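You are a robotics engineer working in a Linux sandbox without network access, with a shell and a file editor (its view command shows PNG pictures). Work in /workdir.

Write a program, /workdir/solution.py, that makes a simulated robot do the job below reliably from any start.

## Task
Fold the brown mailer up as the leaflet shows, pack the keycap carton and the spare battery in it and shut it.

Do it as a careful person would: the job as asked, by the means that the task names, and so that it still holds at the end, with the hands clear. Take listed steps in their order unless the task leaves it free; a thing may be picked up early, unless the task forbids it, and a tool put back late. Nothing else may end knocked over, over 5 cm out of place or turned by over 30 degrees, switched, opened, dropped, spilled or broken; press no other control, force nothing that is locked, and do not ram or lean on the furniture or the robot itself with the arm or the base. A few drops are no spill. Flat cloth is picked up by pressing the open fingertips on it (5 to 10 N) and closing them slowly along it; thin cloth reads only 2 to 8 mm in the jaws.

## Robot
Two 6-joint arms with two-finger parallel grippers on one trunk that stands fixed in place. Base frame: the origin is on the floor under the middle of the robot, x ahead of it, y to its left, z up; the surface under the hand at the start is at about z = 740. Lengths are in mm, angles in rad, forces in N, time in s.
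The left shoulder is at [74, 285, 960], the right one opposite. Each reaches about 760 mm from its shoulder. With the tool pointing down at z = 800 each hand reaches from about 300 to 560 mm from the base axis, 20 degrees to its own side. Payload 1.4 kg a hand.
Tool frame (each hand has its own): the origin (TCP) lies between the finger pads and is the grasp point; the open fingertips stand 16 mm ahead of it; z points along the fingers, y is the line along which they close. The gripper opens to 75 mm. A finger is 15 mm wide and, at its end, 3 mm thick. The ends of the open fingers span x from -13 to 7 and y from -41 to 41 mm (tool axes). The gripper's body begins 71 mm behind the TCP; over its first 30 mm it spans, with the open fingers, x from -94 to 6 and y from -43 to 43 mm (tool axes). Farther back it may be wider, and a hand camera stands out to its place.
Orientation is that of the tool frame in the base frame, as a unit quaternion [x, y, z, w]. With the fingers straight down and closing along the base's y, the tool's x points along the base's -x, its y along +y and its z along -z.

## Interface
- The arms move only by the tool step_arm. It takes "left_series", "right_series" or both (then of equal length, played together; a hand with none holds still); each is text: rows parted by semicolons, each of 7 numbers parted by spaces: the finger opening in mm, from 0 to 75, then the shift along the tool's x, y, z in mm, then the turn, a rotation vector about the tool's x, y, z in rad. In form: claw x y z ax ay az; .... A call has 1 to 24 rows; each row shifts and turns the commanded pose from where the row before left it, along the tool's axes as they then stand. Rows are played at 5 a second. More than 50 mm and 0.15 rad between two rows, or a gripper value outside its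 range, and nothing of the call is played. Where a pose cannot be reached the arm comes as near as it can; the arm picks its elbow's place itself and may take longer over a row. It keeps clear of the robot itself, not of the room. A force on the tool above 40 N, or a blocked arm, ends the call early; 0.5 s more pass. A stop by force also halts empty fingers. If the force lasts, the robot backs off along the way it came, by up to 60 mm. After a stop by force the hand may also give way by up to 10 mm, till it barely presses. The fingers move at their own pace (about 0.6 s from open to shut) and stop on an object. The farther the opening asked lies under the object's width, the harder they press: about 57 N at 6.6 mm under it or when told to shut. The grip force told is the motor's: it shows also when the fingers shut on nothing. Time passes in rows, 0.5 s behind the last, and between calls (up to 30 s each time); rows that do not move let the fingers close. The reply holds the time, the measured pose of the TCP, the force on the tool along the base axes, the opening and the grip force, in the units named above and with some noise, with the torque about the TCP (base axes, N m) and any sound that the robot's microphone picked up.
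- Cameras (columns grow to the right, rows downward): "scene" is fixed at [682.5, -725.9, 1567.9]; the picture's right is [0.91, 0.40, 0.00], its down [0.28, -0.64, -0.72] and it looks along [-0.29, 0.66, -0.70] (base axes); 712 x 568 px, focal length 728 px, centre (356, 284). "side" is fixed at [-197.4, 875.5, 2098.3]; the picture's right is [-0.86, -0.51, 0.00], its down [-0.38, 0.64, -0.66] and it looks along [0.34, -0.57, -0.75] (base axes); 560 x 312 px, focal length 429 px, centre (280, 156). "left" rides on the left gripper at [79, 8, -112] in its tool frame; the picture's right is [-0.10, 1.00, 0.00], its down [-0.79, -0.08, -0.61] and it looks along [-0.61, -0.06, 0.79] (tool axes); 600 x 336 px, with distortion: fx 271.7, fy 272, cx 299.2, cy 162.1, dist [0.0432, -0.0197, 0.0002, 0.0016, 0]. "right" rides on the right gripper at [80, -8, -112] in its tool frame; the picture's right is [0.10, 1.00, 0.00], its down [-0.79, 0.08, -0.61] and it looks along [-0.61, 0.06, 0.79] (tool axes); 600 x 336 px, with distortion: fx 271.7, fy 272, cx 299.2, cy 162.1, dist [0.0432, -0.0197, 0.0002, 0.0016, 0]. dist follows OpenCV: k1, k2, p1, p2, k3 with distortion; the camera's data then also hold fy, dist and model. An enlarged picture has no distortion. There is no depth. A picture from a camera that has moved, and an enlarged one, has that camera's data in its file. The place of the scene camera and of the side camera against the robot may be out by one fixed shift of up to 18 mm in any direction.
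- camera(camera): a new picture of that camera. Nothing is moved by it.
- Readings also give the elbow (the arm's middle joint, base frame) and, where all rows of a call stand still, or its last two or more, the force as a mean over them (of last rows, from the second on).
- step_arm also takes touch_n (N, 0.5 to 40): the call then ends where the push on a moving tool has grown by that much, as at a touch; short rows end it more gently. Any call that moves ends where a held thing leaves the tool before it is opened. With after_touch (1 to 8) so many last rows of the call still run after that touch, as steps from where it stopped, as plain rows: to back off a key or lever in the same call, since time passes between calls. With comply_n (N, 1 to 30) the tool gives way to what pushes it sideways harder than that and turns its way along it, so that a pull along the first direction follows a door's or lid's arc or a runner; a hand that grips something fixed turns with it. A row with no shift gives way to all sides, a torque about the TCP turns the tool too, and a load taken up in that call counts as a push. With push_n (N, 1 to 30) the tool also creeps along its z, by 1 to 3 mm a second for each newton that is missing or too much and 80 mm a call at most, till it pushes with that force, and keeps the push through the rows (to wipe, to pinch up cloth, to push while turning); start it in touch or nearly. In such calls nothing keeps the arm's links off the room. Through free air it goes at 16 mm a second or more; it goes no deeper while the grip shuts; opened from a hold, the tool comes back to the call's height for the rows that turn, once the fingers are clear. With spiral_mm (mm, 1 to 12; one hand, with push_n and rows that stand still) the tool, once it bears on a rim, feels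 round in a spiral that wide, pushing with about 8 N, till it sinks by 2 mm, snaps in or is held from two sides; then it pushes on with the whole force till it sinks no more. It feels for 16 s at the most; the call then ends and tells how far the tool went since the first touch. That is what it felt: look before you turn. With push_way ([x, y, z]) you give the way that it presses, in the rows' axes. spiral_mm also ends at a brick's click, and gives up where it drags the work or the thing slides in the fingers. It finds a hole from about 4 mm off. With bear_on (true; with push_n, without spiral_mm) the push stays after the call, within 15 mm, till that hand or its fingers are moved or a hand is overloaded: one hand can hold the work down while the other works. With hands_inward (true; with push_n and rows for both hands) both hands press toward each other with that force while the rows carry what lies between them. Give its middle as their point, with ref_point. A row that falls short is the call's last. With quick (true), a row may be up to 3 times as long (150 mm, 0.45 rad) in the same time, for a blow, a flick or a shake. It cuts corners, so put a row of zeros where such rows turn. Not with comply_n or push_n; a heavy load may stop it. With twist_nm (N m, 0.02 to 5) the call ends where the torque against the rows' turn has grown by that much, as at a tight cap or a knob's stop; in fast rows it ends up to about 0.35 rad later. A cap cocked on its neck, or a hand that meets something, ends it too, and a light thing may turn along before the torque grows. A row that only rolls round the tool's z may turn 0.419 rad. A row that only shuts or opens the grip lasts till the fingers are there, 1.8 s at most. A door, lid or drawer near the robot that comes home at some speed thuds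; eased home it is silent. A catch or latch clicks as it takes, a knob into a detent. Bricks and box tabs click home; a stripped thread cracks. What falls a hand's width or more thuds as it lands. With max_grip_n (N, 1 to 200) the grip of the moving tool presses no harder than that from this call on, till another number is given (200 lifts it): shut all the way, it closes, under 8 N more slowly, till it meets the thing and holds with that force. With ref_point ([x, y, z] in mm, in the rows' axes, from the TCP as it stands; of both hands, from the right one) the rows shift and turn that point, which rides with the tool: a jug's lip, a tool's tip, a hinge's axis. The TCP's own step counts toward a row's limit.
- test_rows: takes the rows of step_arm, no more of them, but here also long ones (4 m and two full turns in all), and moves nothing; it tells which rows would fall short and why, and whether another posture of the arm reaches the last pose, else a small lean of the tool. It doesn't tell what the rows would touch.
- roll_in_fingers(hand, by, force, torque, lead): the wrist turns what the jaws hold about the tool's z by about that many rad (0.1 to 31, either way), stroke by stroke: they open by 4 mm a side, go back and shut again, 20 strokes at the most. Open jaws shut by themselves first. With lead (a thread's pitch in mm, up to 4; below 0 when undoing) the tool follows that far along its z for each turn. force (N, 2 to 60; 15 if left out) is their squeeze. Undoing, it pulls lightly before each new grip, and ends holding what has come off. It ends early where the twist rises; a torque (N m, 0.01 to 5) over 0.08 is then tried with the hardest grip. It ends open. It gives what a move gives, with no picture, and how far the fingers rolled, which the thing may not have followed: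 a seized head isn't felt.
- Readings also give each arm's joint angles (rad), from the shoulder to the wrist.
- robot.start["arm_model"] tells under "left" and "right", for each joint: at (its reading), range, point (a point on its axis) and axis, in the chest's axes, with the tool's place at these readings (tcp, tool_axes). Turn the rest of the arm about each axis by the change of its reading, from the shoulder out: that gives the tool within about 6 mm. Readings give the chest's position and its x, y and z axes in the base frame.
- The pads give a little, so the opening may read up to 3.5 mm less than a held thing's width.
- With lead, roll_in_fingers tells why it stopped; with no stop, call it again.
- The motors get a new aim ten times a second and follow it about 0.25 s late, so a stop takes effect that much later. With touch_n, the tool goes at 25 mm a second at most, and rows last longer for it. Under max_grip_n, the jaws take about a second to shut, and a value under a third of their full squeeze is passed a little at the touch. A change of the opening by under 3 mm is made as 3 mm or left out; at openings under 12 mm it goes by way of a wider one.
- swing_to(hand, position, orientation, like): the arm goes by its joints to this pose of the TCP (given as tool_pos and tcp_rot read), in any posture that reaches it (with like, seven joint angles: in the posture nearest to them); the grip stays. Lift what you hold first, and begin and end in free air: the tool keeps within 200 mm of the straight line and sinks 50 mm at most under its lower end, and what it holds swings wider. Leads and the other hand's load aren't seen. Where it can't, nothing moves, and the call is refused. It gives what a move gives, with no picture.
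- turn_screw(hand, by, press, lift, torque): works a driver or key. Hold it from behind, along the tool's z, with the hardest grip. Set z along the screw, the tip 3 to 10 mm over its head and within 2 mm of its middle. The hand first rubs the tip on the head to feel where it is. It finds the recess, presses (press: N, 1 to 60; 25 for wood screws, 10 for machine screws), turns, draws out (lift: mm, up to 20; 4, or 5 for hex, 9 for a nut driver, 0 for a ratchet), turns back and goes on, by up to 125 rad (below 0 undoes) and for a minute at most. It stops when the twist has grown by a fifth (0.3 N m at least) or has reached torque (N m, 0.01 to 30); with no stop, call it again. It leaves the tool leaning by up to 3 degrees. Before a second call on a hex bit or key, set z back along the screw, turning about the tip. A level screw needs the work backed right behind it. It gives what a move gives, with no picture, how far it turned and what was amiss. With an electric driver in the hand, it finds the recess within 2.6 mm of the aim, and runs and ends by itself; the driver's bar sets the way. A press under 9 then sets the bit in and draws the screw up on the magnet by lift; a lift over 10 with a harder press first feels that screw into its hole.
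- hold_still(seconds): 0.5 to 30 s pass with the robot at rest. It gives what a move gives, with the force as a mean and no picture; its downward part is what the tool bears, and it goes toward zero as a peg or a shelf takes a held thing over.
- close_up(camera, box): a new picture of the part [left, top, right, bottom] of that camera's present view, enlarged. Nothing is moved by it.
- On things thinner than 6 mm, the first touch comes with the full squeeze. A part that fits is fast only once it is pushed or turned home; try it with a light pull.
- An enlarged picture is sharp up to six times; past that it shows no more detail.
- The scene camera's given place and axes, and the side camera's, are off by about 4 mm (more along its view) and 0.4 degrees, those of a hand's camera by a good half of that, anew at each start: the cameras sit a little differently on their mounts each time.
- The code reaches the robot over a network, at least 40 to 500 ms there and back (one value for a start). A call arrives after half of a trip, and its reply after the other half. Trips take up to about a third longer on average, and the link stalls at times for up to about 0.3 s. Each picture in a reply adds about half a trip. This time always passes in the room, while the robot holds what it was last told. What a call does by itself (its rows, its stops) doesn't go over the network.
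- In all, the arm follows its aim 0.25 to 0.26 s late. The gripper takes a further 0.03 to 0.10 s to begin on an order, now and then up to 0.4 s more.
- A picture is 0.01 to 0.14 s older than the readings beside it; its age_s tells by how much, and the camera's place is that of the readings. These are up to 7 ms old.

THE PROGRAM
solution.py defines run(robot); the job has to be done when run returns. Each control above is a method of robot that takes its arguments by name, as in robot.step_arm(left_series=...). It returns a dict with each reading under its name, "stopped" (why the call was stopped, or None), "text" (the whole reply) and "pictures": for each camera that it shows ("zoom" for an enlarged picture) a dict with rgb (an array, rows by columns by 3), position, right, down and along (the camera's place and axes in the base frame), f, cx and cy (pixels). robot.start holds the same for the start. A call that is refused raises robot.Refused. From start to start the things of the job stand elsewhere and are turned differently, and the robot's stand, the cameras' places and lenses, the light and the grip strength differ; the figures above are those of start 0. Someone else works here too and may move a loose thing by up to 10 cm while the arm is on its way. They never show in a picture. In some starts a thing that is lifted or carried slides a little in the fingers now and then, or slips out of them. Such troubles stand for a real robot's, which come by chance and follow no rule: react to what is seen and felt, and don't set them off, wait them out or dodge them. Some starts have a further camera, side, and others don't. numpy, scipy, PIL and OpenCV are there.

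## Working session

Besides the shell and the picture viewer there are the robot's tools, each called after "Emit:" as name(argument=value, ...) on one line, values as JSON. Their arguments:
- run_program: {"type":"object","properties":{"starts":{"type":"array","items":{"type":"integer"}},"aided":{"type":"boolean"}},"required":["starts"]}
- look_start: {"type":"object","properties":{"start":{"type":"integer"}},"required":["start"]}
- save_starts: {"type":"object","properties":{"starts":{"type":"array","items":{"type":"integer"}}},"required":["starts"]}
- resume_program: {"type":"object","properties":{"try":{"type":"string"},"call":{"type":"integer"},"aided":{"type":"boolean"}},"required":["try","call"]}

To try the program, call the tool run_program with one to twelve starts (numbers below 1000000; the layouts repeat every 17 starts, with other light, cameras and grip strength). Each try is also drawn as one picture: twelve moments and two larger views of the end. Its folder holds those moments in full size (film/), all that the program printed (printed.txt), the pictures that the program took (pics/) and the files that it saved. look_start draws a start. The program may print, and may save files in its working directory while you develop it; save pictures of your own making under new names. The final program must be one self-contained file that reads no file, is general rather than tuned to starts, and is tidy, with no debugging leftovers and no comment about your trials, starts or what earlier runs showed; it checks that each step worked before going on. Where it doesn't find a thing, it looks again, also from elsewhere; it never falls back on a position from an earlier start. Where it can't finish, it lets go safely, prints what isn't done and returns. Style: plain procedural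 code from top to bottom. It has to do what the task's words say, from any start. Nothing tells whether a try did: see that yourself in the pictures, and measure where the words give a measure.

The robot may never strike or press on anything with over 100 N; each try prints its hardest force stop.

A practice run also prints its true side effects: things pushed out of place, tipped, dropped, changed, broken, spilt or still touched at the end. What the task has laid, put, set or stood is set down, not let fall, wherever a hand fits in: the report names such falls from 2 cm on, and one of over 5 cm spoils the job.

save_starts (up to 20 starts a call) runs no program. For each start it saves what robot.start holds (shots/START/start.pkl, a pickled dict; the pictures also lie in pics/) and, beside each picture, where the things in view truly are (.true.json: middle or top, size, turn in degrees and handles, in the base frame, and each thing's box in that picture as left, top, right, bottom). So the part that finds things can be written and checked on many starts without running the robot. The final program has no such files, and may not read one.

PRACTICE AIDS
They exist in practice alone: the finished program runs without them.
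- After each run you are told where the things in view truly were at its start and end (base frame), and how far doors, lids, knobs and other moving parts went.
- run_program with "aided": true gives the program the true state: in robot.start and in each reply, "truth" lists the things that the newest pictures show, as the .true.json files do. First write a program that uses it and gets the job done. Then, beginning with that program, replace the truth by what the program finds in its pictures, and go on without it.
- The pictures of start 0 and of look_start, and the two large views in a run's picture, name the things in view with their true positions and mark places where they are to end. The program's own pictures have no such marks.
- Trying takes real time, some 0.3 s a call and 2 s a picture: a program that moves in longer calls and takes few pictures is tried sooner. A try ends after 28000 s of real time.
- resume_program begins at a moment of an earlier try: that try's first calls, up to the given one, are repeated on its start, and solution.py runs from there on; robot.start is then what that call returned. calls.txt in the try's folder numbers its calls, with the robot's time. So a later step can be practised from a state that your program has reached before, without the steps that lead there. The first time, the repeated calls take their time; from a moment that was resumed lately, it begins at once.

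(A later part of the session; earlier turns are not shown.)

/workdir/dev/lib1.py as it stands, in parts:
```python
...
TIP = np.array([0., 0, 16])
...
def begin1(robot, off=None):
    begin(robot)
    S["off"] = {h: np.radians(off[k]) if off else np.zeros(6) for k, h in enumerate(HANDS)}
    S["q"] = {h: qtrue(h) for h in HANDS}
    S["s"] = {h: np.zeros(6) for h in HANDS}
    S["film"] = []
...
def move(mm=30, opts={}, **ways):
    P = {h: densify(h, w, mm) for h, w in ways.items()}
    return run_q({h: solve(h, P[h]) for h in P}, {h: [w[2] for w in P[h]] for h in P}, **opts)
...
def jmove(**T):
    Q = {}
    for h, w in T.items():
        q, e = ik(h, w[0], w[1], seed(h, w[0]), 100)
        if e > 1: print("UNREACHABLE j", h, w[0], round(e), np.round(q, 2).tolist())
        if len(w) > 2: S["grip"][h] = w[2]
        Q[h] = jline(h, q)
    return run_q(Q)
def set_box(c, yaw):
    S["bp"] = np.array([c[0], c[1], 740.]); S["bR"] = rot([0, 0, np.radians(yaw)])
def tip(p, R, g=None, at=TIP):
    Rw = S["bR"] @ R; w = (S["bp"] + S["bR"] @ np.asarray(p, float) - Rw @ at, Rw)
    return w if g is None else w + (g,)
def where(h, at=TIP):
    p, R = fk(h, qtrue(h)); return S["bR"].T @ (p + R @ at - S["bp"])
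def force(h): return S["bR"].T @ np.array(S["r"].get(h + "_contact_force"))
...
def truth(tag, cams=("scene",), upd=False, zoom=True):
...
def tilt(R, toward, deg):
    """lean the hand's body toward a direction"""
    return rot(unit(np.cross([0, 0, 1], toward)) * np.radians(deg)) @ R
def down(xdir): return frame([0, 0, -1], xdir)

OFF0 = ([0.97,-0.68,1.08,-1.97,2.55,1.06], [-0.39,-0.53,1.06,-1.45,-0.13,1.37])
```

```bash
cd /workdir; ls; ls dev runs; cat dev/lib0.py; cat dev/lib1.py
```

```text
dev
pics
runs
shots
solution.py
start0
tools
dev:
a1.py
a2.py
a3.py
a4.py
a5.py
cal0.pkl
e1.py
e2.py
e3.py
e4.py
e5.py
e6.py
lib0.py
lib1.py
p.sh
show.py
vis0.py

runs:
002_start16
003_start10
004_start0
005_start0
006_start0
007_start0
008_start6
009_start0
010_start0
011_start0
import numpy as np, pickle, time
from scipy.spatial.transform import Rotation as Rot
np.set_printoptions(precision=1, suppress=True, linewidth=200)
J = [0, 1, 3, 4, 5, 6]
HANDS = ("left", "right")
S = {"cmd": {}, "grip": {}, "log": []}
def unit(v):
    v = np.asarray(v, float); return v / np.linalg.norm(v)
def rot(v):
    v = np.asarray(v, float); a = np.linalg.norm(v)
    if a < 1e-12: return np.eye(3)
    x, y, z = v / a
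    K = np.array([[0, -z, y], [z, 0, -x], [-y, x, 0]])
    return np.eye(3) + np.sin(a) * K + (1 - np.cos(a)) * K @ K
def rotvec(R): return Rot.from_matrix(R).as_rotvec()
def frame(z, x=None, y=None):
    z = unit(z)
    if x is not None:
        x = unit(np.asarray(x, float) - z * np.dot(x, z)); y = np.cross(z, x)
    else:
        y = unit(np.asarray(y, float) - z * np.dot(y, z)); x = np.cross(y, z)
    return np.column_stack([x, y, z])
def load_arms(start):
    S["arm"] = {}
    for h in HANDS:
        m = start["arm_model"][h]; c = np.array(start["chest position"])
        A = np.array(m["tool_axes"]).T
        u, _, v = np.linalg.svd(A)
        S["arm"][h] = dict(at=np.array(m["at"])[J], lim=np.array(m["range"])[J], pt=np.array(m["point"])[J] + c,
                           ax=np.array([unit(m["axis"][j]) for j in J]), p=np.array(m["tcp"]) + c, R=u @ v)
def fk(h, q, full=False):
    a = S["arm"][h]; R = np.eye(3); t = np.zeros(3); pts = []; axs = []
    for i in range(6):
        pts.append(R @ a["pt"][i] + t); axs.append(R @ a["ax"][i])
        Q = rot(a["ax"][i] * (q[i] - a["at"][i]))
        t = t + R @ (a["pt"][i] - Q @ a["pt"][i]); R = R @ Q
    p = R @ a["p"] + t
    if full: return p, R @ a["R"], np.array(pts), np.array(axs)
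    return p, R @ a["R"]
def ik(h, p, R, q0, n=40):
    q = np.array(q0, float); lim = S["arm"][h]["lim"]
    for _ in range(n):
        pp, RR, pts, axs = fk(h, q, True)
        e = np.r_[p - pp, 200 * rotvec(R @ RR.T)]
        if np.linalg.norm(e) < 0.02: break
        Jm = np.vstack([np.cross(axs, pp - pts).T, 200 * axs.T])
        d = np.linalg.solve(Jm.T @ Jm + 20 * np.eye(6), Jm.T @ e)
        q = np.clip(q + d * min(1, 0.5 / max(np.abs(d).max(), 1e-9)), lim[:, 0], lim[:, 1])
    return q, np.linalg.norm(e)
def take(r):
    S["r"] = {**S.get("r", {}), **r}; return r
def pose(h):
    r = S["r"]; return np.array(r[h + "_tool_pos"]), Rot.from_quat(r[h + "_tcp_rot"]).as_matrix()
def joints(h): return np.array(S["r"][h + "_joint angles"])[J]
def begin(robot):
    S["robot"] = robot; take(robot.start)
    if "arm_model" in robot.start: load_arms(robot.start)
    for h in HANDS: S["cmd"][h] = pose(h); S["grip"][h] = 75.0
def line(a, b, mm=40, rad=0.12, n=None):
    v = rotvec(b[1] @ a[1].T)
    n = n or int(max(1, np.ceil(np.linalg.norm(b[0] - a[0]) / mm), np.ceil(np.linalg.norm(v) / rad)))
    return [(a[0] + (b[0] - a[0]) * k / n, rot(v * k / n) @ a[1]) for k in range(1, n + 1)]
def play(paths, **kw):
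    n = max(len(p) for p in paths.values())
    for s in range(0, n, 24):
        args = {}
        for h, path in paths.items():
            rows = []
            for k in range(s, min(n, s + 24)):
                w = path[min(k, len(path) - 1)]; p0, R0 = S["cmd"][h]
                if len(w) > 2: S["grip"][h] = w[2]
                d = R0.T @ (w[0] - p0); v = rotvec(R0.T @ w[1])
                rows.append("%.1f %.3f %.3f %.3f %.5f %.5f %.5f" % (S["grip"][h], *d, *v))
                S["cmd"][h] = (w[0], w[1])
            args[h + "_series"] = ";".join(rows)
        r = take(S["robot"].step_arm(**args, **kw))
        if r["stopped"] or "out of reach" in r["text"]:
            print("STOP", r["stopped"], [l for l in r["text"].split("\n") if "out of reach" in l])
            for h in paths: S["cmd"][h] = pose(h)
            return False
    return True
def go(h, p, R, g=None, mm=40, rad=0.12, **kw):
    if g is not None: S["grip"][h] = g
    return play({h: line(S["cmd"][h], (np.array(p, float), R), mm, rad)}, **kw)
def project(pic, P):
    d = np.asarray(P, float) - pic["position"]; z = d @ pic["along"]
    x = d @ pic["right"] / z; y = d @ pic["down"] / z
    if "dist" in pic:
        k1, k2, p1, p2, k3 = pic["dist"]; r2 = x * x + y * y; s = 1 + r2 * (k1 + r2 * (k2 + r2 * k3))
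        x, y = x * s + 2 * p1 * x * y + p2 * (r2 + 2 * x * x), y * s + p1 * (r2 + 2 * y * y) + 2 * p2 * x * y
    return np.stack([pic["cx"] + pic["f"] * x, pic["cy"] + pic.get("fy", pic["f"]) * y], -1)
def zoom_at(cam, P, half):
    pic = S["robot"].start["pictures"][cam]; u, v = project(pic, P)
    H, W = pic["rgb"].shape[:2]; s = half * pic["f"] / np.dot(np.asarray(P) - pic["position"], pic["along"])
    w, hh = s * W / H, s
    u = np.clip(u, w, W - w); v = np.clip(v, hh, H - hh)
    r = S["robot"].close_up(camera=cam, box=[float(u - w), float(v - hh), float(u + w), float(v + hh)])
    return r["pictures"]["zoom"]
LAG = np.radians([0.3, 0.67, 0.6, 0.4, 0.43, 0.36])
TIP = np.array([0., 0, 16])
def qtrue(h): return ik(h, *pose(h), joints(h))[0] + S["off"][h]
def begin1(robot, off=None):
    begin(robot)
    S["off"] = {h: np.radians(off[k]) if off else np.zeros(6) for k, h in enumerate(HANDS)}
    S["q"] = {h: qtrue(h) for h in HANDS}
    S["s"] = {h: np.zeros(6) for h in HANDS}
    S["film"] = []
def jrows(h, qs, gs=None, comp=True):
    """joint waypoints -> compensated pose rows"""
    out = []; lim = S["arm"][h]["lim"]; q0 = S["q"][h]
        d = q - q0; q0 = q
        S["s"][h] = np.clip(S["s"][h] + d / 0.002, -1, 1)
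        qc = np.clip(q + LAG * S["s"][h] * comp, lim[:, 0] + .01 + S["off"][h], lim[:, 1] - .01 + S["off"][h])
        out.append(fk(h, qc - S["off"][h]) + ((gs[k],) if gs is not None and gs[k] is not None else ()))
    S["q"][h] = q0
    return out
def solve(h, path, q=None):
    q = S["q"][h] if q is None else q; qs = []
    for w in path:
        q, e = ik(h, w[0], w[1], q); qs.append(q)
        if e > 1: print("UNREACHABLE", h, w[0], round(e), np.round(q, 2).tolist())
    return qs
def run_q(Q, G={}, **kw):
    ok = play({h: jrows(h, Q[h], G.get(h)) for h in Q}, **kw)
    for h in Q: S["log"].append((h, ok, S["cmd"][h], pose(h), joints(h), S["r"][h + "_contact_force"], S["r"][h + "_wrist_torque"]))
    if not ok:
        for h in Q: S["q"][h] = qtrue(h); S["s"][h] *= 0
    return ok
def densify(h, way, mm, rad=0.1):
    out = []; a = fk(h, S["q"][h])
    for w in way:
        seg = line(a, w, mm, rad); out += [s + ((w[2],) if len(w) > 2 else (None,)) for s in seg]; a = w
    return out
def move(mm=30, opts={}, **ways):
    P = {h: densify(h, w, mm) for h, w in ways.items()}
    return run_q({h: solve(h, P[h]) for h in P}, {h: [w[2] for w in P[h]] for h in P}, **opts)
def jline(h, q1, q0=None):
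    q0 = S["q"][h] if q0 is None else q0; n = 1
    while True:
        qs = [q0 + (q1 - q0) * k / n for k in range(n + 1)]; P = [fk(h, q) for q in qs]
        if all(np.linalg.norm(a[0] - b[0]) < 36 and np.linalg.norm(rotvec(a[1].T @ b[1])) < 0.11 for a, b in zip(P, P[1:])): return qs[1:]
        n += 1
def seed(h, p):
    b = S["arm"][h]["pt"][0]; a = np.arctan2(p[1] - b[1], p[0] - b[0]) * S["arm"][h]["ax"][0][2]
    return np.array([a, .8, 1.5, .7, 1.57, 0])
def jmove(**T):
    Q = {}
    for h, w in T.items():
        q, e = ik(h, w[0], w[1], seed(h, w[0]), 100)
        if e > 1: print("UNREACHABLE j", h, w[0], round(e), np.round(q, 2).tolist())
        if len(w) > 2: S["grip"][h] = w[2]
        Q[h] = jline(h, q)
    return run_q(Q)
def set_box(c, yaw):
    S["bp"] = np.array([c[0], c[1], 740.]); S["bR"] = rot([0, 0, np.radians(yaw)])
def tip(p, R, g=None, at=TIP):
    Rw = S["bR"] @ R; w = (S["bp"] + S["bR"] @ np.asarray(p, float) - Rw @ at, Rw)
    return w if g is None else w + (g,)
def where(h, at=TIP):
    p, R = fk(h, qtrue(h)); return S["bR"].T @ (p + R @ at - S["bp"])
def force(h): return S["bR"].T @ np.array(S["r"].get(h + "_contact_force"))
SHORT = lambda n: "".join(w[0] for w in n.split()[2:]).upper()
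def truth(tag, cams=("scene",), upd=False, zoom=True):
    T = {}
    for c in cams:
        if c == "scene" and zoom:
            pic = S["robot"].start["pictures"]["scene"] if "scene" in S["robot"].start.get("pictures", {}) else S["scene"]
            P = S["bp"] + S["bR"] @ [0, 30, 50]; u, v = project(pic, P); H, W = pic["rgb"].shape[:2]
            s = 190 * pic["f"] / np.dot(P - pic["position"], pic["along"]); w = s * W / H
            u = np.clip(u, w, W - w); v = np.clip(v, s, H - s)
            r = S["robot"].close_up(camera=c, box=[float(u - w), float(v - s), float(u + w), float(v + s)]); im = r["pictures"]["zoom"]
        else:
            r = S["robot"].camera(camera=c); im = r["pictures"][c]
        take(r); S["film"].append((tag, c, im, r.get("truth"), {h: (joints(h), pose(h), S["r"][h + "_grip_width"]) for h in HANDS}))
        for t in r.get("truth", []): T[t["name"]] = t
    b = T.get("brown mailer"); s = ""
    if b:
        s = "box %s yaw %.0f tilt %.0f" % (S["bR"].T @ (np.array(b["centre"]) - S["bp"]), b["yaw"], b["tilt"])
        if upd: set_box(b["centre"], b["yaw"])
    print("[%s t=%.0f]" % (tag, S["r"]["t"]), s, " ".join("%s=%.0f" % (SHORT(n), t["now"]) for n, t in sorted(T.items()) if "now" in t and abs(t["now"]) > 1),
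          "| L", where("left"), force("left"), "R", where("right"), force("right"))
    pickle.dump(S["film"], open("film.pkl", "wb")); pickle.dump(S["log"], open("log.pkl", "wb"))
    return T
def tilt(R, toward, deg):
    """lean the hand's body toward a direction"""
    return rot(unit(np.cross([0, 0, 1], toward)) * np.radians(deg)) @ R
def down(xdir): return frame([0, 0, -1], xdir)

OFF0 = ([0.97,-0.68,1.08,-1.97,2.55,1.06], [-0.39,-0.53,1.06,-1.45,-0.13,1.37])
```

```bash
cd /workdir; cat dev/e6.py; cat dev/vis0.py; cat dev/show.py dev/p.sh; cat runs/011_start0/printed.txt
```

```text
def run(robot):
    begin1(robot, OFF0); set_box([358.5, -97.5], -88.6)
    RL = tilt(down([-.5, -1, 0]), [-1, .3, 0], 30)
    jmove(left=tip([-55, 30, 60], RL, 0))
    move(left=[tip([-55, 30, 20], RL)]); move(left=[tip([-55, 30, 3], RL)], mm=8); move(left=[tip([-68, 26, -22], RL)], mm=8)
    for name, H, L, u, RR in (("backear", [85, 80], 50, [1, 0], down([0, -1, 0])), ("front", [55, -54], 61, [0, -1], down([1, 0, 0])), ("inner", [156, 0], 59.5, [1, 0], down([0, -1, 0]))):
        H = np.array([*H, 0.])
        T = lambda d: tip(H + [d[0] * u[0], d[0] * u[1], d[2]], RR, 0)
        A = lambda a, r, n=0: T([r * np.cos(np.radians(a)) + n * np.sin(np.radians(a)), 0, r * np.sin(np.radians(a)) - n * np.cos(np.radians(a))])
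        def fold(top, hold=0):
            move(right=[T([L + 15, 0, 3]), T([L - 8, 0, 3])] + [A(a, L - 10, 4) for a in range(20, top + 1, 10)], mm=12)
            if hold: take(robot.hold_still(seconds=hold))
            truth("at %d hold %d" % (top, hold), ("right",))
            move(right=[A(a, L - 10, 5) for a in range(top, 19, -20)] + [T([L + 15, 0, 10])], mm=20)
            truth("released", ("right",))
        jmove(right=T([L + 10, 0, 70]))
        move(right=[T([L + 10, 0, 12])]); move(right=[T([L + 10, 0, -2])], mm=4)
        move(right=[T([L - 14, 0, -2])], mm=4); print("push", where("right") - H, force("right"))
        move(right=[A(a, L - 13) for a in (12, 26, 40, 55, 70)], mm=20)
        truth(name, ("right",))
        move(right=[A(55, L + 12), A(20, L + 15)], mm=10)
        truth("released", ("right",))
        if name == "backear":
            fold(90); fold(90); fold(90, 20); fold(170)
            move(right=[T([L + 15, 0, 70]), T([-25, 0, 70]), T([-25, 0, 40])])
            for a in (60, 30):
                move(right=[A(a, L - 10, -4)], mm=10); truth("reverse %d" % a, ("right",))
                move(right=[A(110, L - 10)], mm=10); truth("released", ("right",))
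        if name == "front":
            fold(90); fold(130); fold(170)
        move(right=[tip(where("right") + [0, 0, 80], RR)])
    truth("end")
import cv2
from scipy.ndimage import map_coordinates
HALF = [(0,-103.6),(5.5,-105),(9.3,-109),(10.8,-114.7),(86,-114.7),(86,-112.9),(109.8,-111.4),(135,-97),(135,-60.4),(131.8,-57),(131.8,-55.4),
        (150.3,-55.4),(150.5,-51.6),(215.3,-48.4),(215.3,-38),(218,-36),(218,-21),(215.3,-19),(215.3,19),(218,21),(218,36),(215.3,38),(215.3,48.4),(150.5,51.6),(150.3,55.4),
        (131.8,55.4),(131.8,57),(135,60.4),(135,97),(109.8,111.4),(86,112.9),(86,116),(78,116),(78,118),(86,119.5),(94,123.5),(102,130),(110,138.5),(120,150.5),(129,162.3),(129,195.2),(78.2,213.3),(77.8,220.3),
        (73,220.3),(73,252),(71.3,261),(66.5,268.5),(59,273.5),(50,275.3),(0,275.3)]
OUT = np.array(HALF + [(-x, y) for x, y in HALF[-2:0:-1]], float)
def outline_samples(step=5):
    P, N = [], []
    for a, b in zip(OUT, np.roll(OUT, -1, 0)):
        L = np.linalg.norm(b - a)
        if L < 6: continue
        n = max(1, int(L / step)); t = (b - a) / L
        for k in range(n): P.append([*(a + (b - a) * (k + .5) / n), 3]); N.append([t[1], -t[0], 0])
    return np.array(P), np.array(N)
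def lookup(img, uv):
    sh = uv.shape[:-1]; m = uv.reshape(1, -1, 2).astype("f4")
    if m.shape[1] > 30000: 
        k = (-m.shape[1]) % 1000; m = np.concatenate([m, m[:, :k]], 1).reshape(-1, 1000, 2)
    o = cv2.remap(img, m[..., 0] - .5, m[..., 1] - .5, cv2.INTER_LINEAR, borderMode=cv2.BORDER_REPLICATE)
    return o.reshape(-1, *img.shape[2:])[:int(np.prod(sh))].reshape(*sh, *img.shape[2:])
import pickle,cv2,numpy as np,sys,glob
d=sorted(glob.glob('/workdir/runs/*'))[-1] if len(sys.argv)<2 or sys.argv[1]=='-' else glob.glob('/workdir/runs/%03d_*'%int(sys.argv[1]))[0]
F=pickle.load(open(d+'/film.pkl','rb'))
sel=[F[i] for i in eval(sys.argv[2])] if len(sys.argv)>2 else F
n=len(sel); cols=1 if n==1 else 2 if n<=4 else 3 if n<=9 else 4; W=min(712,1500//cols); H=int(W*.8)
ims=[]
for f in sel:
    im=f[2]['rgb'][:,:,::-1]; s=min(W/im.shape[1],H/im.shape[0]); im=cv2.resize(im,None,fx=s,fy=s,interpolation=cv2.INTER_AREA)
    c=np.zeros((H,W,3),'u1'); c[:im.shape[0],:im.shape[1]]=im[:H,:W]; cv2.putText(c,f[0],(5,20),0,.6,(0,255,0),2); ims.append(c)
while len(ims)%cols: ims.append(ims[0]*0)
cv2.imwrite('/workdir/pics/v.png',np.vstack([np.hstack(ims[i:i+cols]) for i in range(0,len(ims),cols)]))
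print(d,len(F))
cd /workdir; date; d=$(ls -d runs/* | tail -1); n=$(wc -c < $d/printed.txt); if [ $n -gt 2900 ]; then head -c $((n-2800)) $d/printed.txt; fi; echo; python3 dev/show.py - $1
push [48.5 -0.5 -0.2] [ 3.9 -4.4  2.3]
[backear t=15] box [-1.5 -1.5  1. ] yaw -88 tilt 0 RBE=9 | L [-55.4  27.7   3. ] [1.1 3.4 8. ] R [96.5 78.3 32.5] [ 0.6 -0.7 -1.4]
[released t=18] box [-1.5 -1.5  1. ] yaw -88 tilt 0 RBE=9 | L [-55.4  27.7   3. ] [0.2 3.  7.8] R [145.9  78.9  21.8] [-0.2 -1.   2. ]
[at 90 hold 0 t=21] box [-1.5 -1.5  1. ] yaw -88 tilt 0 RBE=77 | L [-55.4  27.7   3. ] [0.6 2.2 8.6] R [97.  78.8 45.3] [ 2.8 -6.1  2.3]
[released t=23] box [-1.5 -1.5  1. ] yaw -88 tilt 0 RBE=35 | L [-55.4  27.7   3. ] [-0.4  3.6  8.6] R [149.9  79.2  10.4] [-0.9  1.   1.3]
[at 90 hold 0 t=26] box [-1.5 -1.5  1. ] yaw -88 tilt 0 RBE=86 | L [-55.4  27.7   3. ] [0.2 3.7 8.4] R [91.4 78.  37.9] [ 1.9 -3.3  0.4]
[released t=28] box [-1.5 -1.5  1. ] yaw -88 tilt 0 RBE=42 | L [-55.4  27.7   3.1] [-0.7  2.   8.5] R [149.6  81.8  12.4] [-1.2  1.   1.8]
[at 90 hold 20 t=52] box [-1.5 -1.5  1. ] yaw -88 tilt 0 RBE=88 | L [-55.4  27.7   3.1] [-0.3  1.8  7.6] R [90.2 77.9 37.7] [ 0.8 -1.  -0.2]
[released t=53] box [-1.5 -1.5  1. ] yaw -88 tilt 0 RBE=51 | L [-55.4  27.7   3.1] [-1.4  1.7  8.5] R [149.5  80.2  13.9] [-0.4  1.2  0.7]
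[at 170 hold 0 t=58] box [-1.5 -1.5  1. ] yaw -88 tilt 0 RBE=162 | L [-55.4  27.7   3.1] [-0.7  1.8  9.4] R [45.9 79.1 15. ] [ 1.5 -4.2  2.2]
[released t=61] box [-1.5 -1.5  1. ] yaw -88 tilt 0 RBE=84 | L [-55.3  27.6   3.1] [-0.3  1.1  8.9] R [149.8  79.5  13.3] [-1.4  2.8  0.9]
[reverse 60 t=65] box [-1.5 -1.5  1. ] yaw -88 tilt 0 RBE=63 | L [-55.3  27.6   3.1] [-1.4  2.1  9.1] R [99.4 78.3 36.2] [-1.7  3.  -0.7]
[released t=67] box [-1.5 -1.5  1. ] yaw -88 tilt 0 RBE=65 | L [-55.3  27.7   3.1] [-0.2  1.4  8.5] R [68.9 77.6 38.1] [ 0.3 -3.1 -0.7]
[reverse 30 t=68] box [-1.5 -1.5  1. ] yaw -88 tilt 0 RBE=33 | L [-55.3  27.6   3.1] [-1.8  1.2  8.1] R [115.3  79.   23.3] [-1.   4.4 -1.4]
[released t=70] box [-1.5 -1.5  1. ] yaw -88 tilt 0 RBE=63 | L [-55.3  27.6   3.1] [-0.5  1.6  8.8] R [69.2 79.3 37.7] [ 1.2 -4.9  0.3]
push [  2.  -66.   -0.3] [ 0.5 -4.1  3. ]
[front t=81] box [-0.5 -0.5  1. ] yaw -88 tilt 0 FW=1 | L [-55.1  27.9   3. ] [-0.4  0.9  8.5] R [ 53.4 -72.   46. ] [ 1.5 -2.9  0.3]
[released t=84] box [-0.5 -0.5  1. ] yaw -88 tilt 0 FW=1 | L [-55.1  27.9   3.1] [0.1 1.3 8.4] R [  54.9 -129.2   25.4] [0.1 2.1 1.4]
[at 90 hold 0 t=87] box [-0.5 -0.5  1. ] yaw -87 tilt 0 FW=1 | L [-54.9  28.1   3.1] [-1.   1.3  7.6] R [ 53.7 -60.8  51.9] [ 2.1 -4.1  0.9]
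[released t=89] box [-0.5 -0.5  1. ] yaw -87 tilt 0 FW=1 RBE=63 | L [-54.9  28.1   3. ] [-0.2  2.4  7.6] R [  53.2 -133.5    9.4] [-0.4  1.3 -1. ]
[at 130 hold 0 t=93] box [-0.5  0.5  1. ] yaw -87 tilt 0 FW=1 RBE=63 | L [-54.8  28.1   3. ] [0.  0.5 8.9] R [ 52.9 -25.   41.5] [ 2.2 -4.6  1.1]
[released t=95] box [-0.5  0.5  1. ] yaw -87 tilt 0 FW=1 RBE=63 | L [-54.8  28.1   3. ] [-1.   1.5  7.9] R [  52.9 -133.5   11.5] [-2.4  3.6 -0.9]
[at 170 hold 0 t=100] box [-0.5  0.5  1. ] yaw -87 tilt 0 FW=1 RBE=63 | L [-54.8  28.2   3. ] [-0.6  1.   8.2] R [52.3 -5.1 13.2] [ 2.1 -4.4  1. ]
[released t=103] box [-0.5  0.5  1. ] yaw -87 tilt 0 FW=1 RBE=63 | L [-54.7  28.1   3.2] [-0.9  1.6  8.3] R [  54.9 -132.9   11.2] [-1.4  2.8 -1.4]
push [60.3 -1.8 -1. ] [ 5.4  1.7 -0.9]
[inner t=114] box [-0.5  0.5  1. ] yaw -87 tilt 0 FW=1 RBE=63 RIW=3 RWT=4 | L [-54.7  28.1   3.1] [-0.5  1.4  8. ] R [172.   -1.4  45. ] [-0.1 -2.1 -1. ]
[released t=116] box [-0.5  0.5  1. ] yaw -87 tilt 0 FW=1 RIW=3 RWT=4 | L [-54.7  28.1   3.1] [-1.9  1.1  9. ] R [225.   -2.   25.6] [-0.5  2.4  0. ]
[end t=118] box [-0.5  0.5  1. ] yaw -87 tilt 0 FW=1 RIW=3 RWT=4 | L [-54.7  28.1   3.1] [-0.9  1.2  9.5] R [223.1  -3.1 106.8] [-0.4 -1.6 -3.2]
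```

View /workdir/start0/pics/000_scene.png

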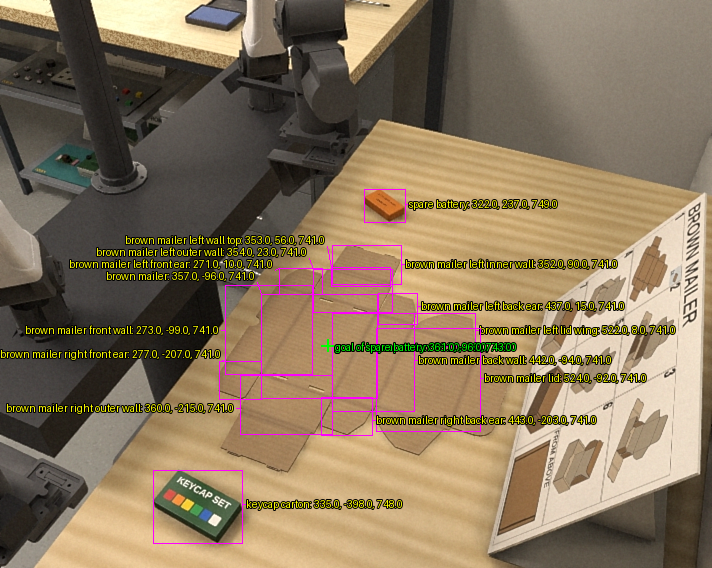

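```bash
cd /workdir; ls tools; cat > dev/e7.py <<'EOF'
def run(robot):
    begin1(robot, OFF0); set_box([358.5, -97.5], -88.6)
    RL = tilt(down([-.5, -1, 0]), [-1, .3, 0], 35)
    jmove(left=tip([-60, 30, 60], RL, 0))
    move(left=[tip([-60, 30, 20], RL)]); move(left=[tip([-60, 30, 3], RL)], mm=8); move(left=[tip([-78, 22, -38], RL)], mm=8)
    H = np.array([55, -54, 0.]); L = 61; u = np.array([0, -1., 0])
    V = [("pad", tilt(down([1, 0, 0]), u, 5), 75, None),
         ("outer10", tilt(down([1, 0, 0]), u, 10), 0, None),
         ("outer0", down([1, 0, 0]), 0, None),
         ("xedge", down([0, 1, 0]), 0, None)]
    for name, R, g, _ in V:
        sy = np.sign(R[:, 1] @ u)
        at = TIP + ([0, sy * 37.5, 0] if name == "pad" else [6.5, 0, 0] if name == "xedge" else [0, -sy * 2.5, 0])
        T = lambda r, z: tip(H + u * r + [0, 0, z], R, g, at)
        jmove(right=T(L + 10, 50))
        for pre in (12, 28):
            move(right=[T(L + 8, 10)]); move(right=[T(L + 8, -5)], mm=5)
            a = where("right", at) - H
            move(right=[T(L - pre, -5)], mm=6); print(name, pre, "down", a, "push", where("right", at) - H, force("right"))
            move(right=[T(L - pre, 8)], mm=4)
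            print("  up8", where("right", at) - H, force("right"))
            move(right=[T(L - pre - 3, 20)], mm=4)
            t = truth("%s %d" % (name, pre), ("right",))
            move(right=[T(L + 10, 25)], mm=12)
            t = truth("released", ("right",))
            if t.get("brown mailer front wall", {"now": 9})["now"] > 1.5:
                move(right=[T(L + 10, 50), T(L - 15, 50), T(L - 15, -4), T(L - 15, 15), T(L + 8, 15)], mm=20)
        move(right=[T(L + 10, 50)])
    truth("end")
EOF
cat dev/lib0.py dev/lib1.py dev/e7.py > solution.py
```

```text
geo.py
rect.py
```

Emit:
run_program(starts=[0], aided=true)

```text
start 0: the program ran to its end; ended at 80 s after 77 calls; force stops 0; side effects: spares box is still touched; picture: runs/012_start0/film.png
truly, at the start (base frame, mm): brown mailer middle [357.0, -96.0, 741.0], turned -88.0 degrees; keycap carton middle [335.0, -398.0, 748.0], turned -5.0 degrees; brown mailer inside top [361.0, -96.0, 743.0], turned -88.0 degrees; spare battery middle [322.0, 237.0, 749.0], turned -27.0 degrees; brown mailer left front ear middle [271.0, 10.0, 741.0], turned to -0.0 degrees (shut 90.0, open 0.0); brown mailer left outer wall middle [354.0, 23.0, 741.0], turned to -0.0 degrees (shut 90.0, open 0.0); brown mailer left wall top middle [353.0, 56.0, 741.0], turned to 0.0 degrees (shut 90.0, open 0.0); brown mailer left inner wall middle [352.0, 90.0, 741.0], turned to 0.0 degrees (shut 90.0, open 0.0); brown mailer front wall middle [273.0, -99.0, 741.0], turned to 0.0 degrees (shut 90.0, open 0.0); brown mailer left back ear middle [437.0, 15.0, 741.0], turned to 0.0 degrees (shut 90.0, open 0.0); brown mailer back wall middle [442.0, -94.0, 741.0], turned to -0.0 degrees (shut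 90.0, open 0.0); brown mailer right front ear middle [277.0, -207.0, 741.0], turned to -0.0 degrees (shut 90.0, open 0.0); brown mailer left lid wing middle [522.0, 8.0, 741.0], turned to 0.0 degrees (shut 90.0, open 0.0); brown mailer right outer wall middle [360.0, -215.0, 741.0], turned to -0.0 degrees (shut 90.0, open 0.0); brown mailer lid middle [524.0, -92.0, 741.0], turned to -0.0 degrees (shut 90.0, open 0.0); brown mailer right back ear middle [443.0, -203.0, 741.0], turned to 0.0 degrees (shut 90.0, open 0.0)
truly, at the end (base frame, mm): brown mailer middle [365.0, -100.0, 741.0], turned -84.0 degrees; keycap carton middle [335.0, -398.0, 748.0], turned -5.0 degrees; brown mailer inside top [369.0, -99.0, 743.0], turned -84.0 degrees; spare battery middle [322.0, 237.0, 749.0], turned -27.0 degrees; brown mailer left outer wall middle [352.0, 18.0, 742.0], turned to 0.0 degrees (shut 90.0, open 0.0); brown mailer left back ear middle [435.0, 17.0, 742.0], turned to 0.1 degrees (shut 90.0, open 0.0); brown mailer left wall top middle [348.0, 52.0, 742.0], turned to -0.0 degrees (shut 90.0, open 0.0); brown mailer back wall middle [449.0, -90.0, 741.0], turned to 0.0 degrees (shut 90.0, open 0.0); brown mailer front wall middle [281.0, -109.0, 742.0], turned to 1.2 degrees (shut 90.0, open 0.0); brown mailer right front ear middle [295.0, -217.0, 742.0], turned to -0.0 degrees (shut 90.0, open 0.0); brown mailer left inner wall middle [344.0, 85.0, 742.0], turned to -0.0 degrees (shut 90.0, open 0.0); brown mailer left front ear middle [270.0, -1.0, 742.0], turned to 0.0 degrees (shut 90.0, open 0.0); brown mailer left lid wing middle [521.0, 18.0, 742.0], turned to 0.0 degrees (shut 90.0, open 0.0); brown mailer lid middle [531.0, -81.0, 742.0], turned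 to -0.0 degrees (shut 90.0, open 0.0); brown mailer right outer wall middle [378.0, -218.0, 742.0], turned to 0.0 degrees (shut 90.0, open 0.0); brown mailer right wall top middle [382.0, -252.0, 742.0], turned to -0.0 degrees (shut 90.0, open 0.0)
truly, parts that move: brown mailer left front ear turns from 90 (shut) to 0 (open) degrees: -0 at the start, -0 to -0 on the way, 0 at the end; brown mailer left outer wall turns from 90 (shut) to 0 (open) degrees: -0 at the start, -0 to -0 on the way, 0 at the end; brown mailer left wall top turns from 90 (shut) to 0 (open) degrees: 0 at the start, 0 to 0 on the way, -0 at the end; brown mailer left inner wall turns from 90 (shut) to 0 (open) degrees: 0 at the start, 0 to 0 on the way, -0 at the end; brown mailer front wall turns from 90 (shut) to 0 (open) degrees: 0 at the start, 0 to 1.3 on the way, 1.2 at the end; brown mailer left back ear turns from 90 (shut) to 0 (open) degrees: 0 at the start, 0 to 0.1 on the way, 0.1 at the end; brown mailer back wall turns from 90 (shut) to 0 (open) degrees: -0 at the start, -0 to -0 on the way, 0 at the end; brown mailer right front ear turns from 90 (shut) to 0 (open) degrees: -0 at the start, -0 to -0 on the way, -0 at the end
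ush [ 17.4 -70.   52.7] [-1.1  2.  -0.7]
UNREACHABLE right [ 254.9 -159.2  778.9] 4 [0.79, 0.16, 2.57, 0.4, 1.57, -2.06]
UNREACHABLE right [ 257.2 -158.3  775.9] 18 [0.77, 0.18, 2.58, 0.38, 1.57, -2.06]
UNREACHABLE right [ 259.5 -157.4  772.9] 33 [0.77, 0.19, 2.58, 0.37, 1.57, -2.06]
UNREACHABLE right [ 261.8 -156.5  770. ] 47 [0.76, 0.2, 2.58, 0.36, 1.57, -2.06]
UNREACHABLE right [ 264.1 -155.7  767. ] 61 [0.75, 0.22, 2.58, 0.34, 1.57, -2.06]
UNREACHABLE right [ 266.4 -154.8  764. ] 76 [0.74, 0.23, 2.59, 0.33, 1.57, -2.06]
STOP None ["right hand out of reach, approached as far as the arm can: row 1 (row 1: the arm would meet the robot's body; short by 8.0 mm and 0.07 rad)"]
  up8 [ 17.4 -70.   52.7] [-1.   2.1 -0.8]
UNREACHABLE right [ 257.9 -158.8  786.1] 11 [0.77, 0.14, 2.56, 0.44, 1.57, -2.06]
UNREACHABLE right [ 260.7 -157.8  783.5] 27 [0.76, 0.15, 2.56, 0.43, 1.57, -2.06]
UNREACHABLE right [ 263.6 -156.7  781. ] 44 [0.75, 0.16, 2.56, 0.42, 1.57, -2.06]
UNREACHABLE right [ 266.5 -155.7  778.5] 61 [0.74, 0.17, 2.56, 0.4, 1.57, -2.06]
UNREACHABLE right [ 269.4 -154.7  776. ] 77 [0.73, 0.18, 2.56, 0.39, 1.57, -2.06]
STOP None ["right hand out of reach, approached as far as the arm can: row 1 (row 1: the arm would meet the robot's body; short by 7.0 mm and 0.07 rad)"]
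[xedge 28 t=78] box [2.7 6.4 1. ] yaw -84 tilt 0 FW=1 | L [-59.2  28.9   2.6] [-2.2 -0.  11.8] R [  67.2 -128.1   52.7] [-1.7  1.3  0.5]
UNREACHABLE right [ 229.1 -158.2  786.5] 11 [0.87, 0.06, 2.65, 0.43, 1.57, -2.06]
UNREACHABLE right [ 228.7 -156.9  783.8] 31 [0.87, 0.06, 2.66, 0.42, 1.57, -2.06]
UNREACHABLE right [ 228.4 -155.7  781. ] 50 [0.86, 0.07, 2.67, 0.4, 1.57, -2.06]
STOP None ["right hand out of reach, approached as far as the arm can: row 1 (row 1: the arm would meet the robot's body; short by 5.0 mm and 0.105 rad)"]
[released t=79] box [2.7 6.4 1. ] yaw -84 tilt 0 FW=1 | L [-59.2  28.9   2.6] [-1.5  0.7 11.8] R [  67.2 -128.1   52.7] [-0.5  1.  -0.4]
UNREACHABLE right [ 229.1 -158.2  806.5] 11 [0.87, -0.02, 2.61, 0.55, 1.57, -2.06]
UNREACHABLE right [ 228.7 -156.9  806.3] 31 [0.87, -0.03, 2.62, 0.55, 1.57, -2.06]
UNREACHABLE right [ 228.4 -155.7  806. ] 50 [0.86, -0.04, 2.63, 0.55, 1.57, -2.06]
STOP None ["right hand out of reach, approached as far as the arm can: row 1 (row 1: the arm would meet the robot's body; short by 3.0 mm and 0.105 rad)"]
[end t=80] box [2.7 6.4 1. ] yaw -84 tilt 0 FW=1 | L [-59.2  28.9   2.6] [-2.5 -0.3 12.4] R [  67.2 -128.1   52.7] [-1.   2.1  0.1]
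```

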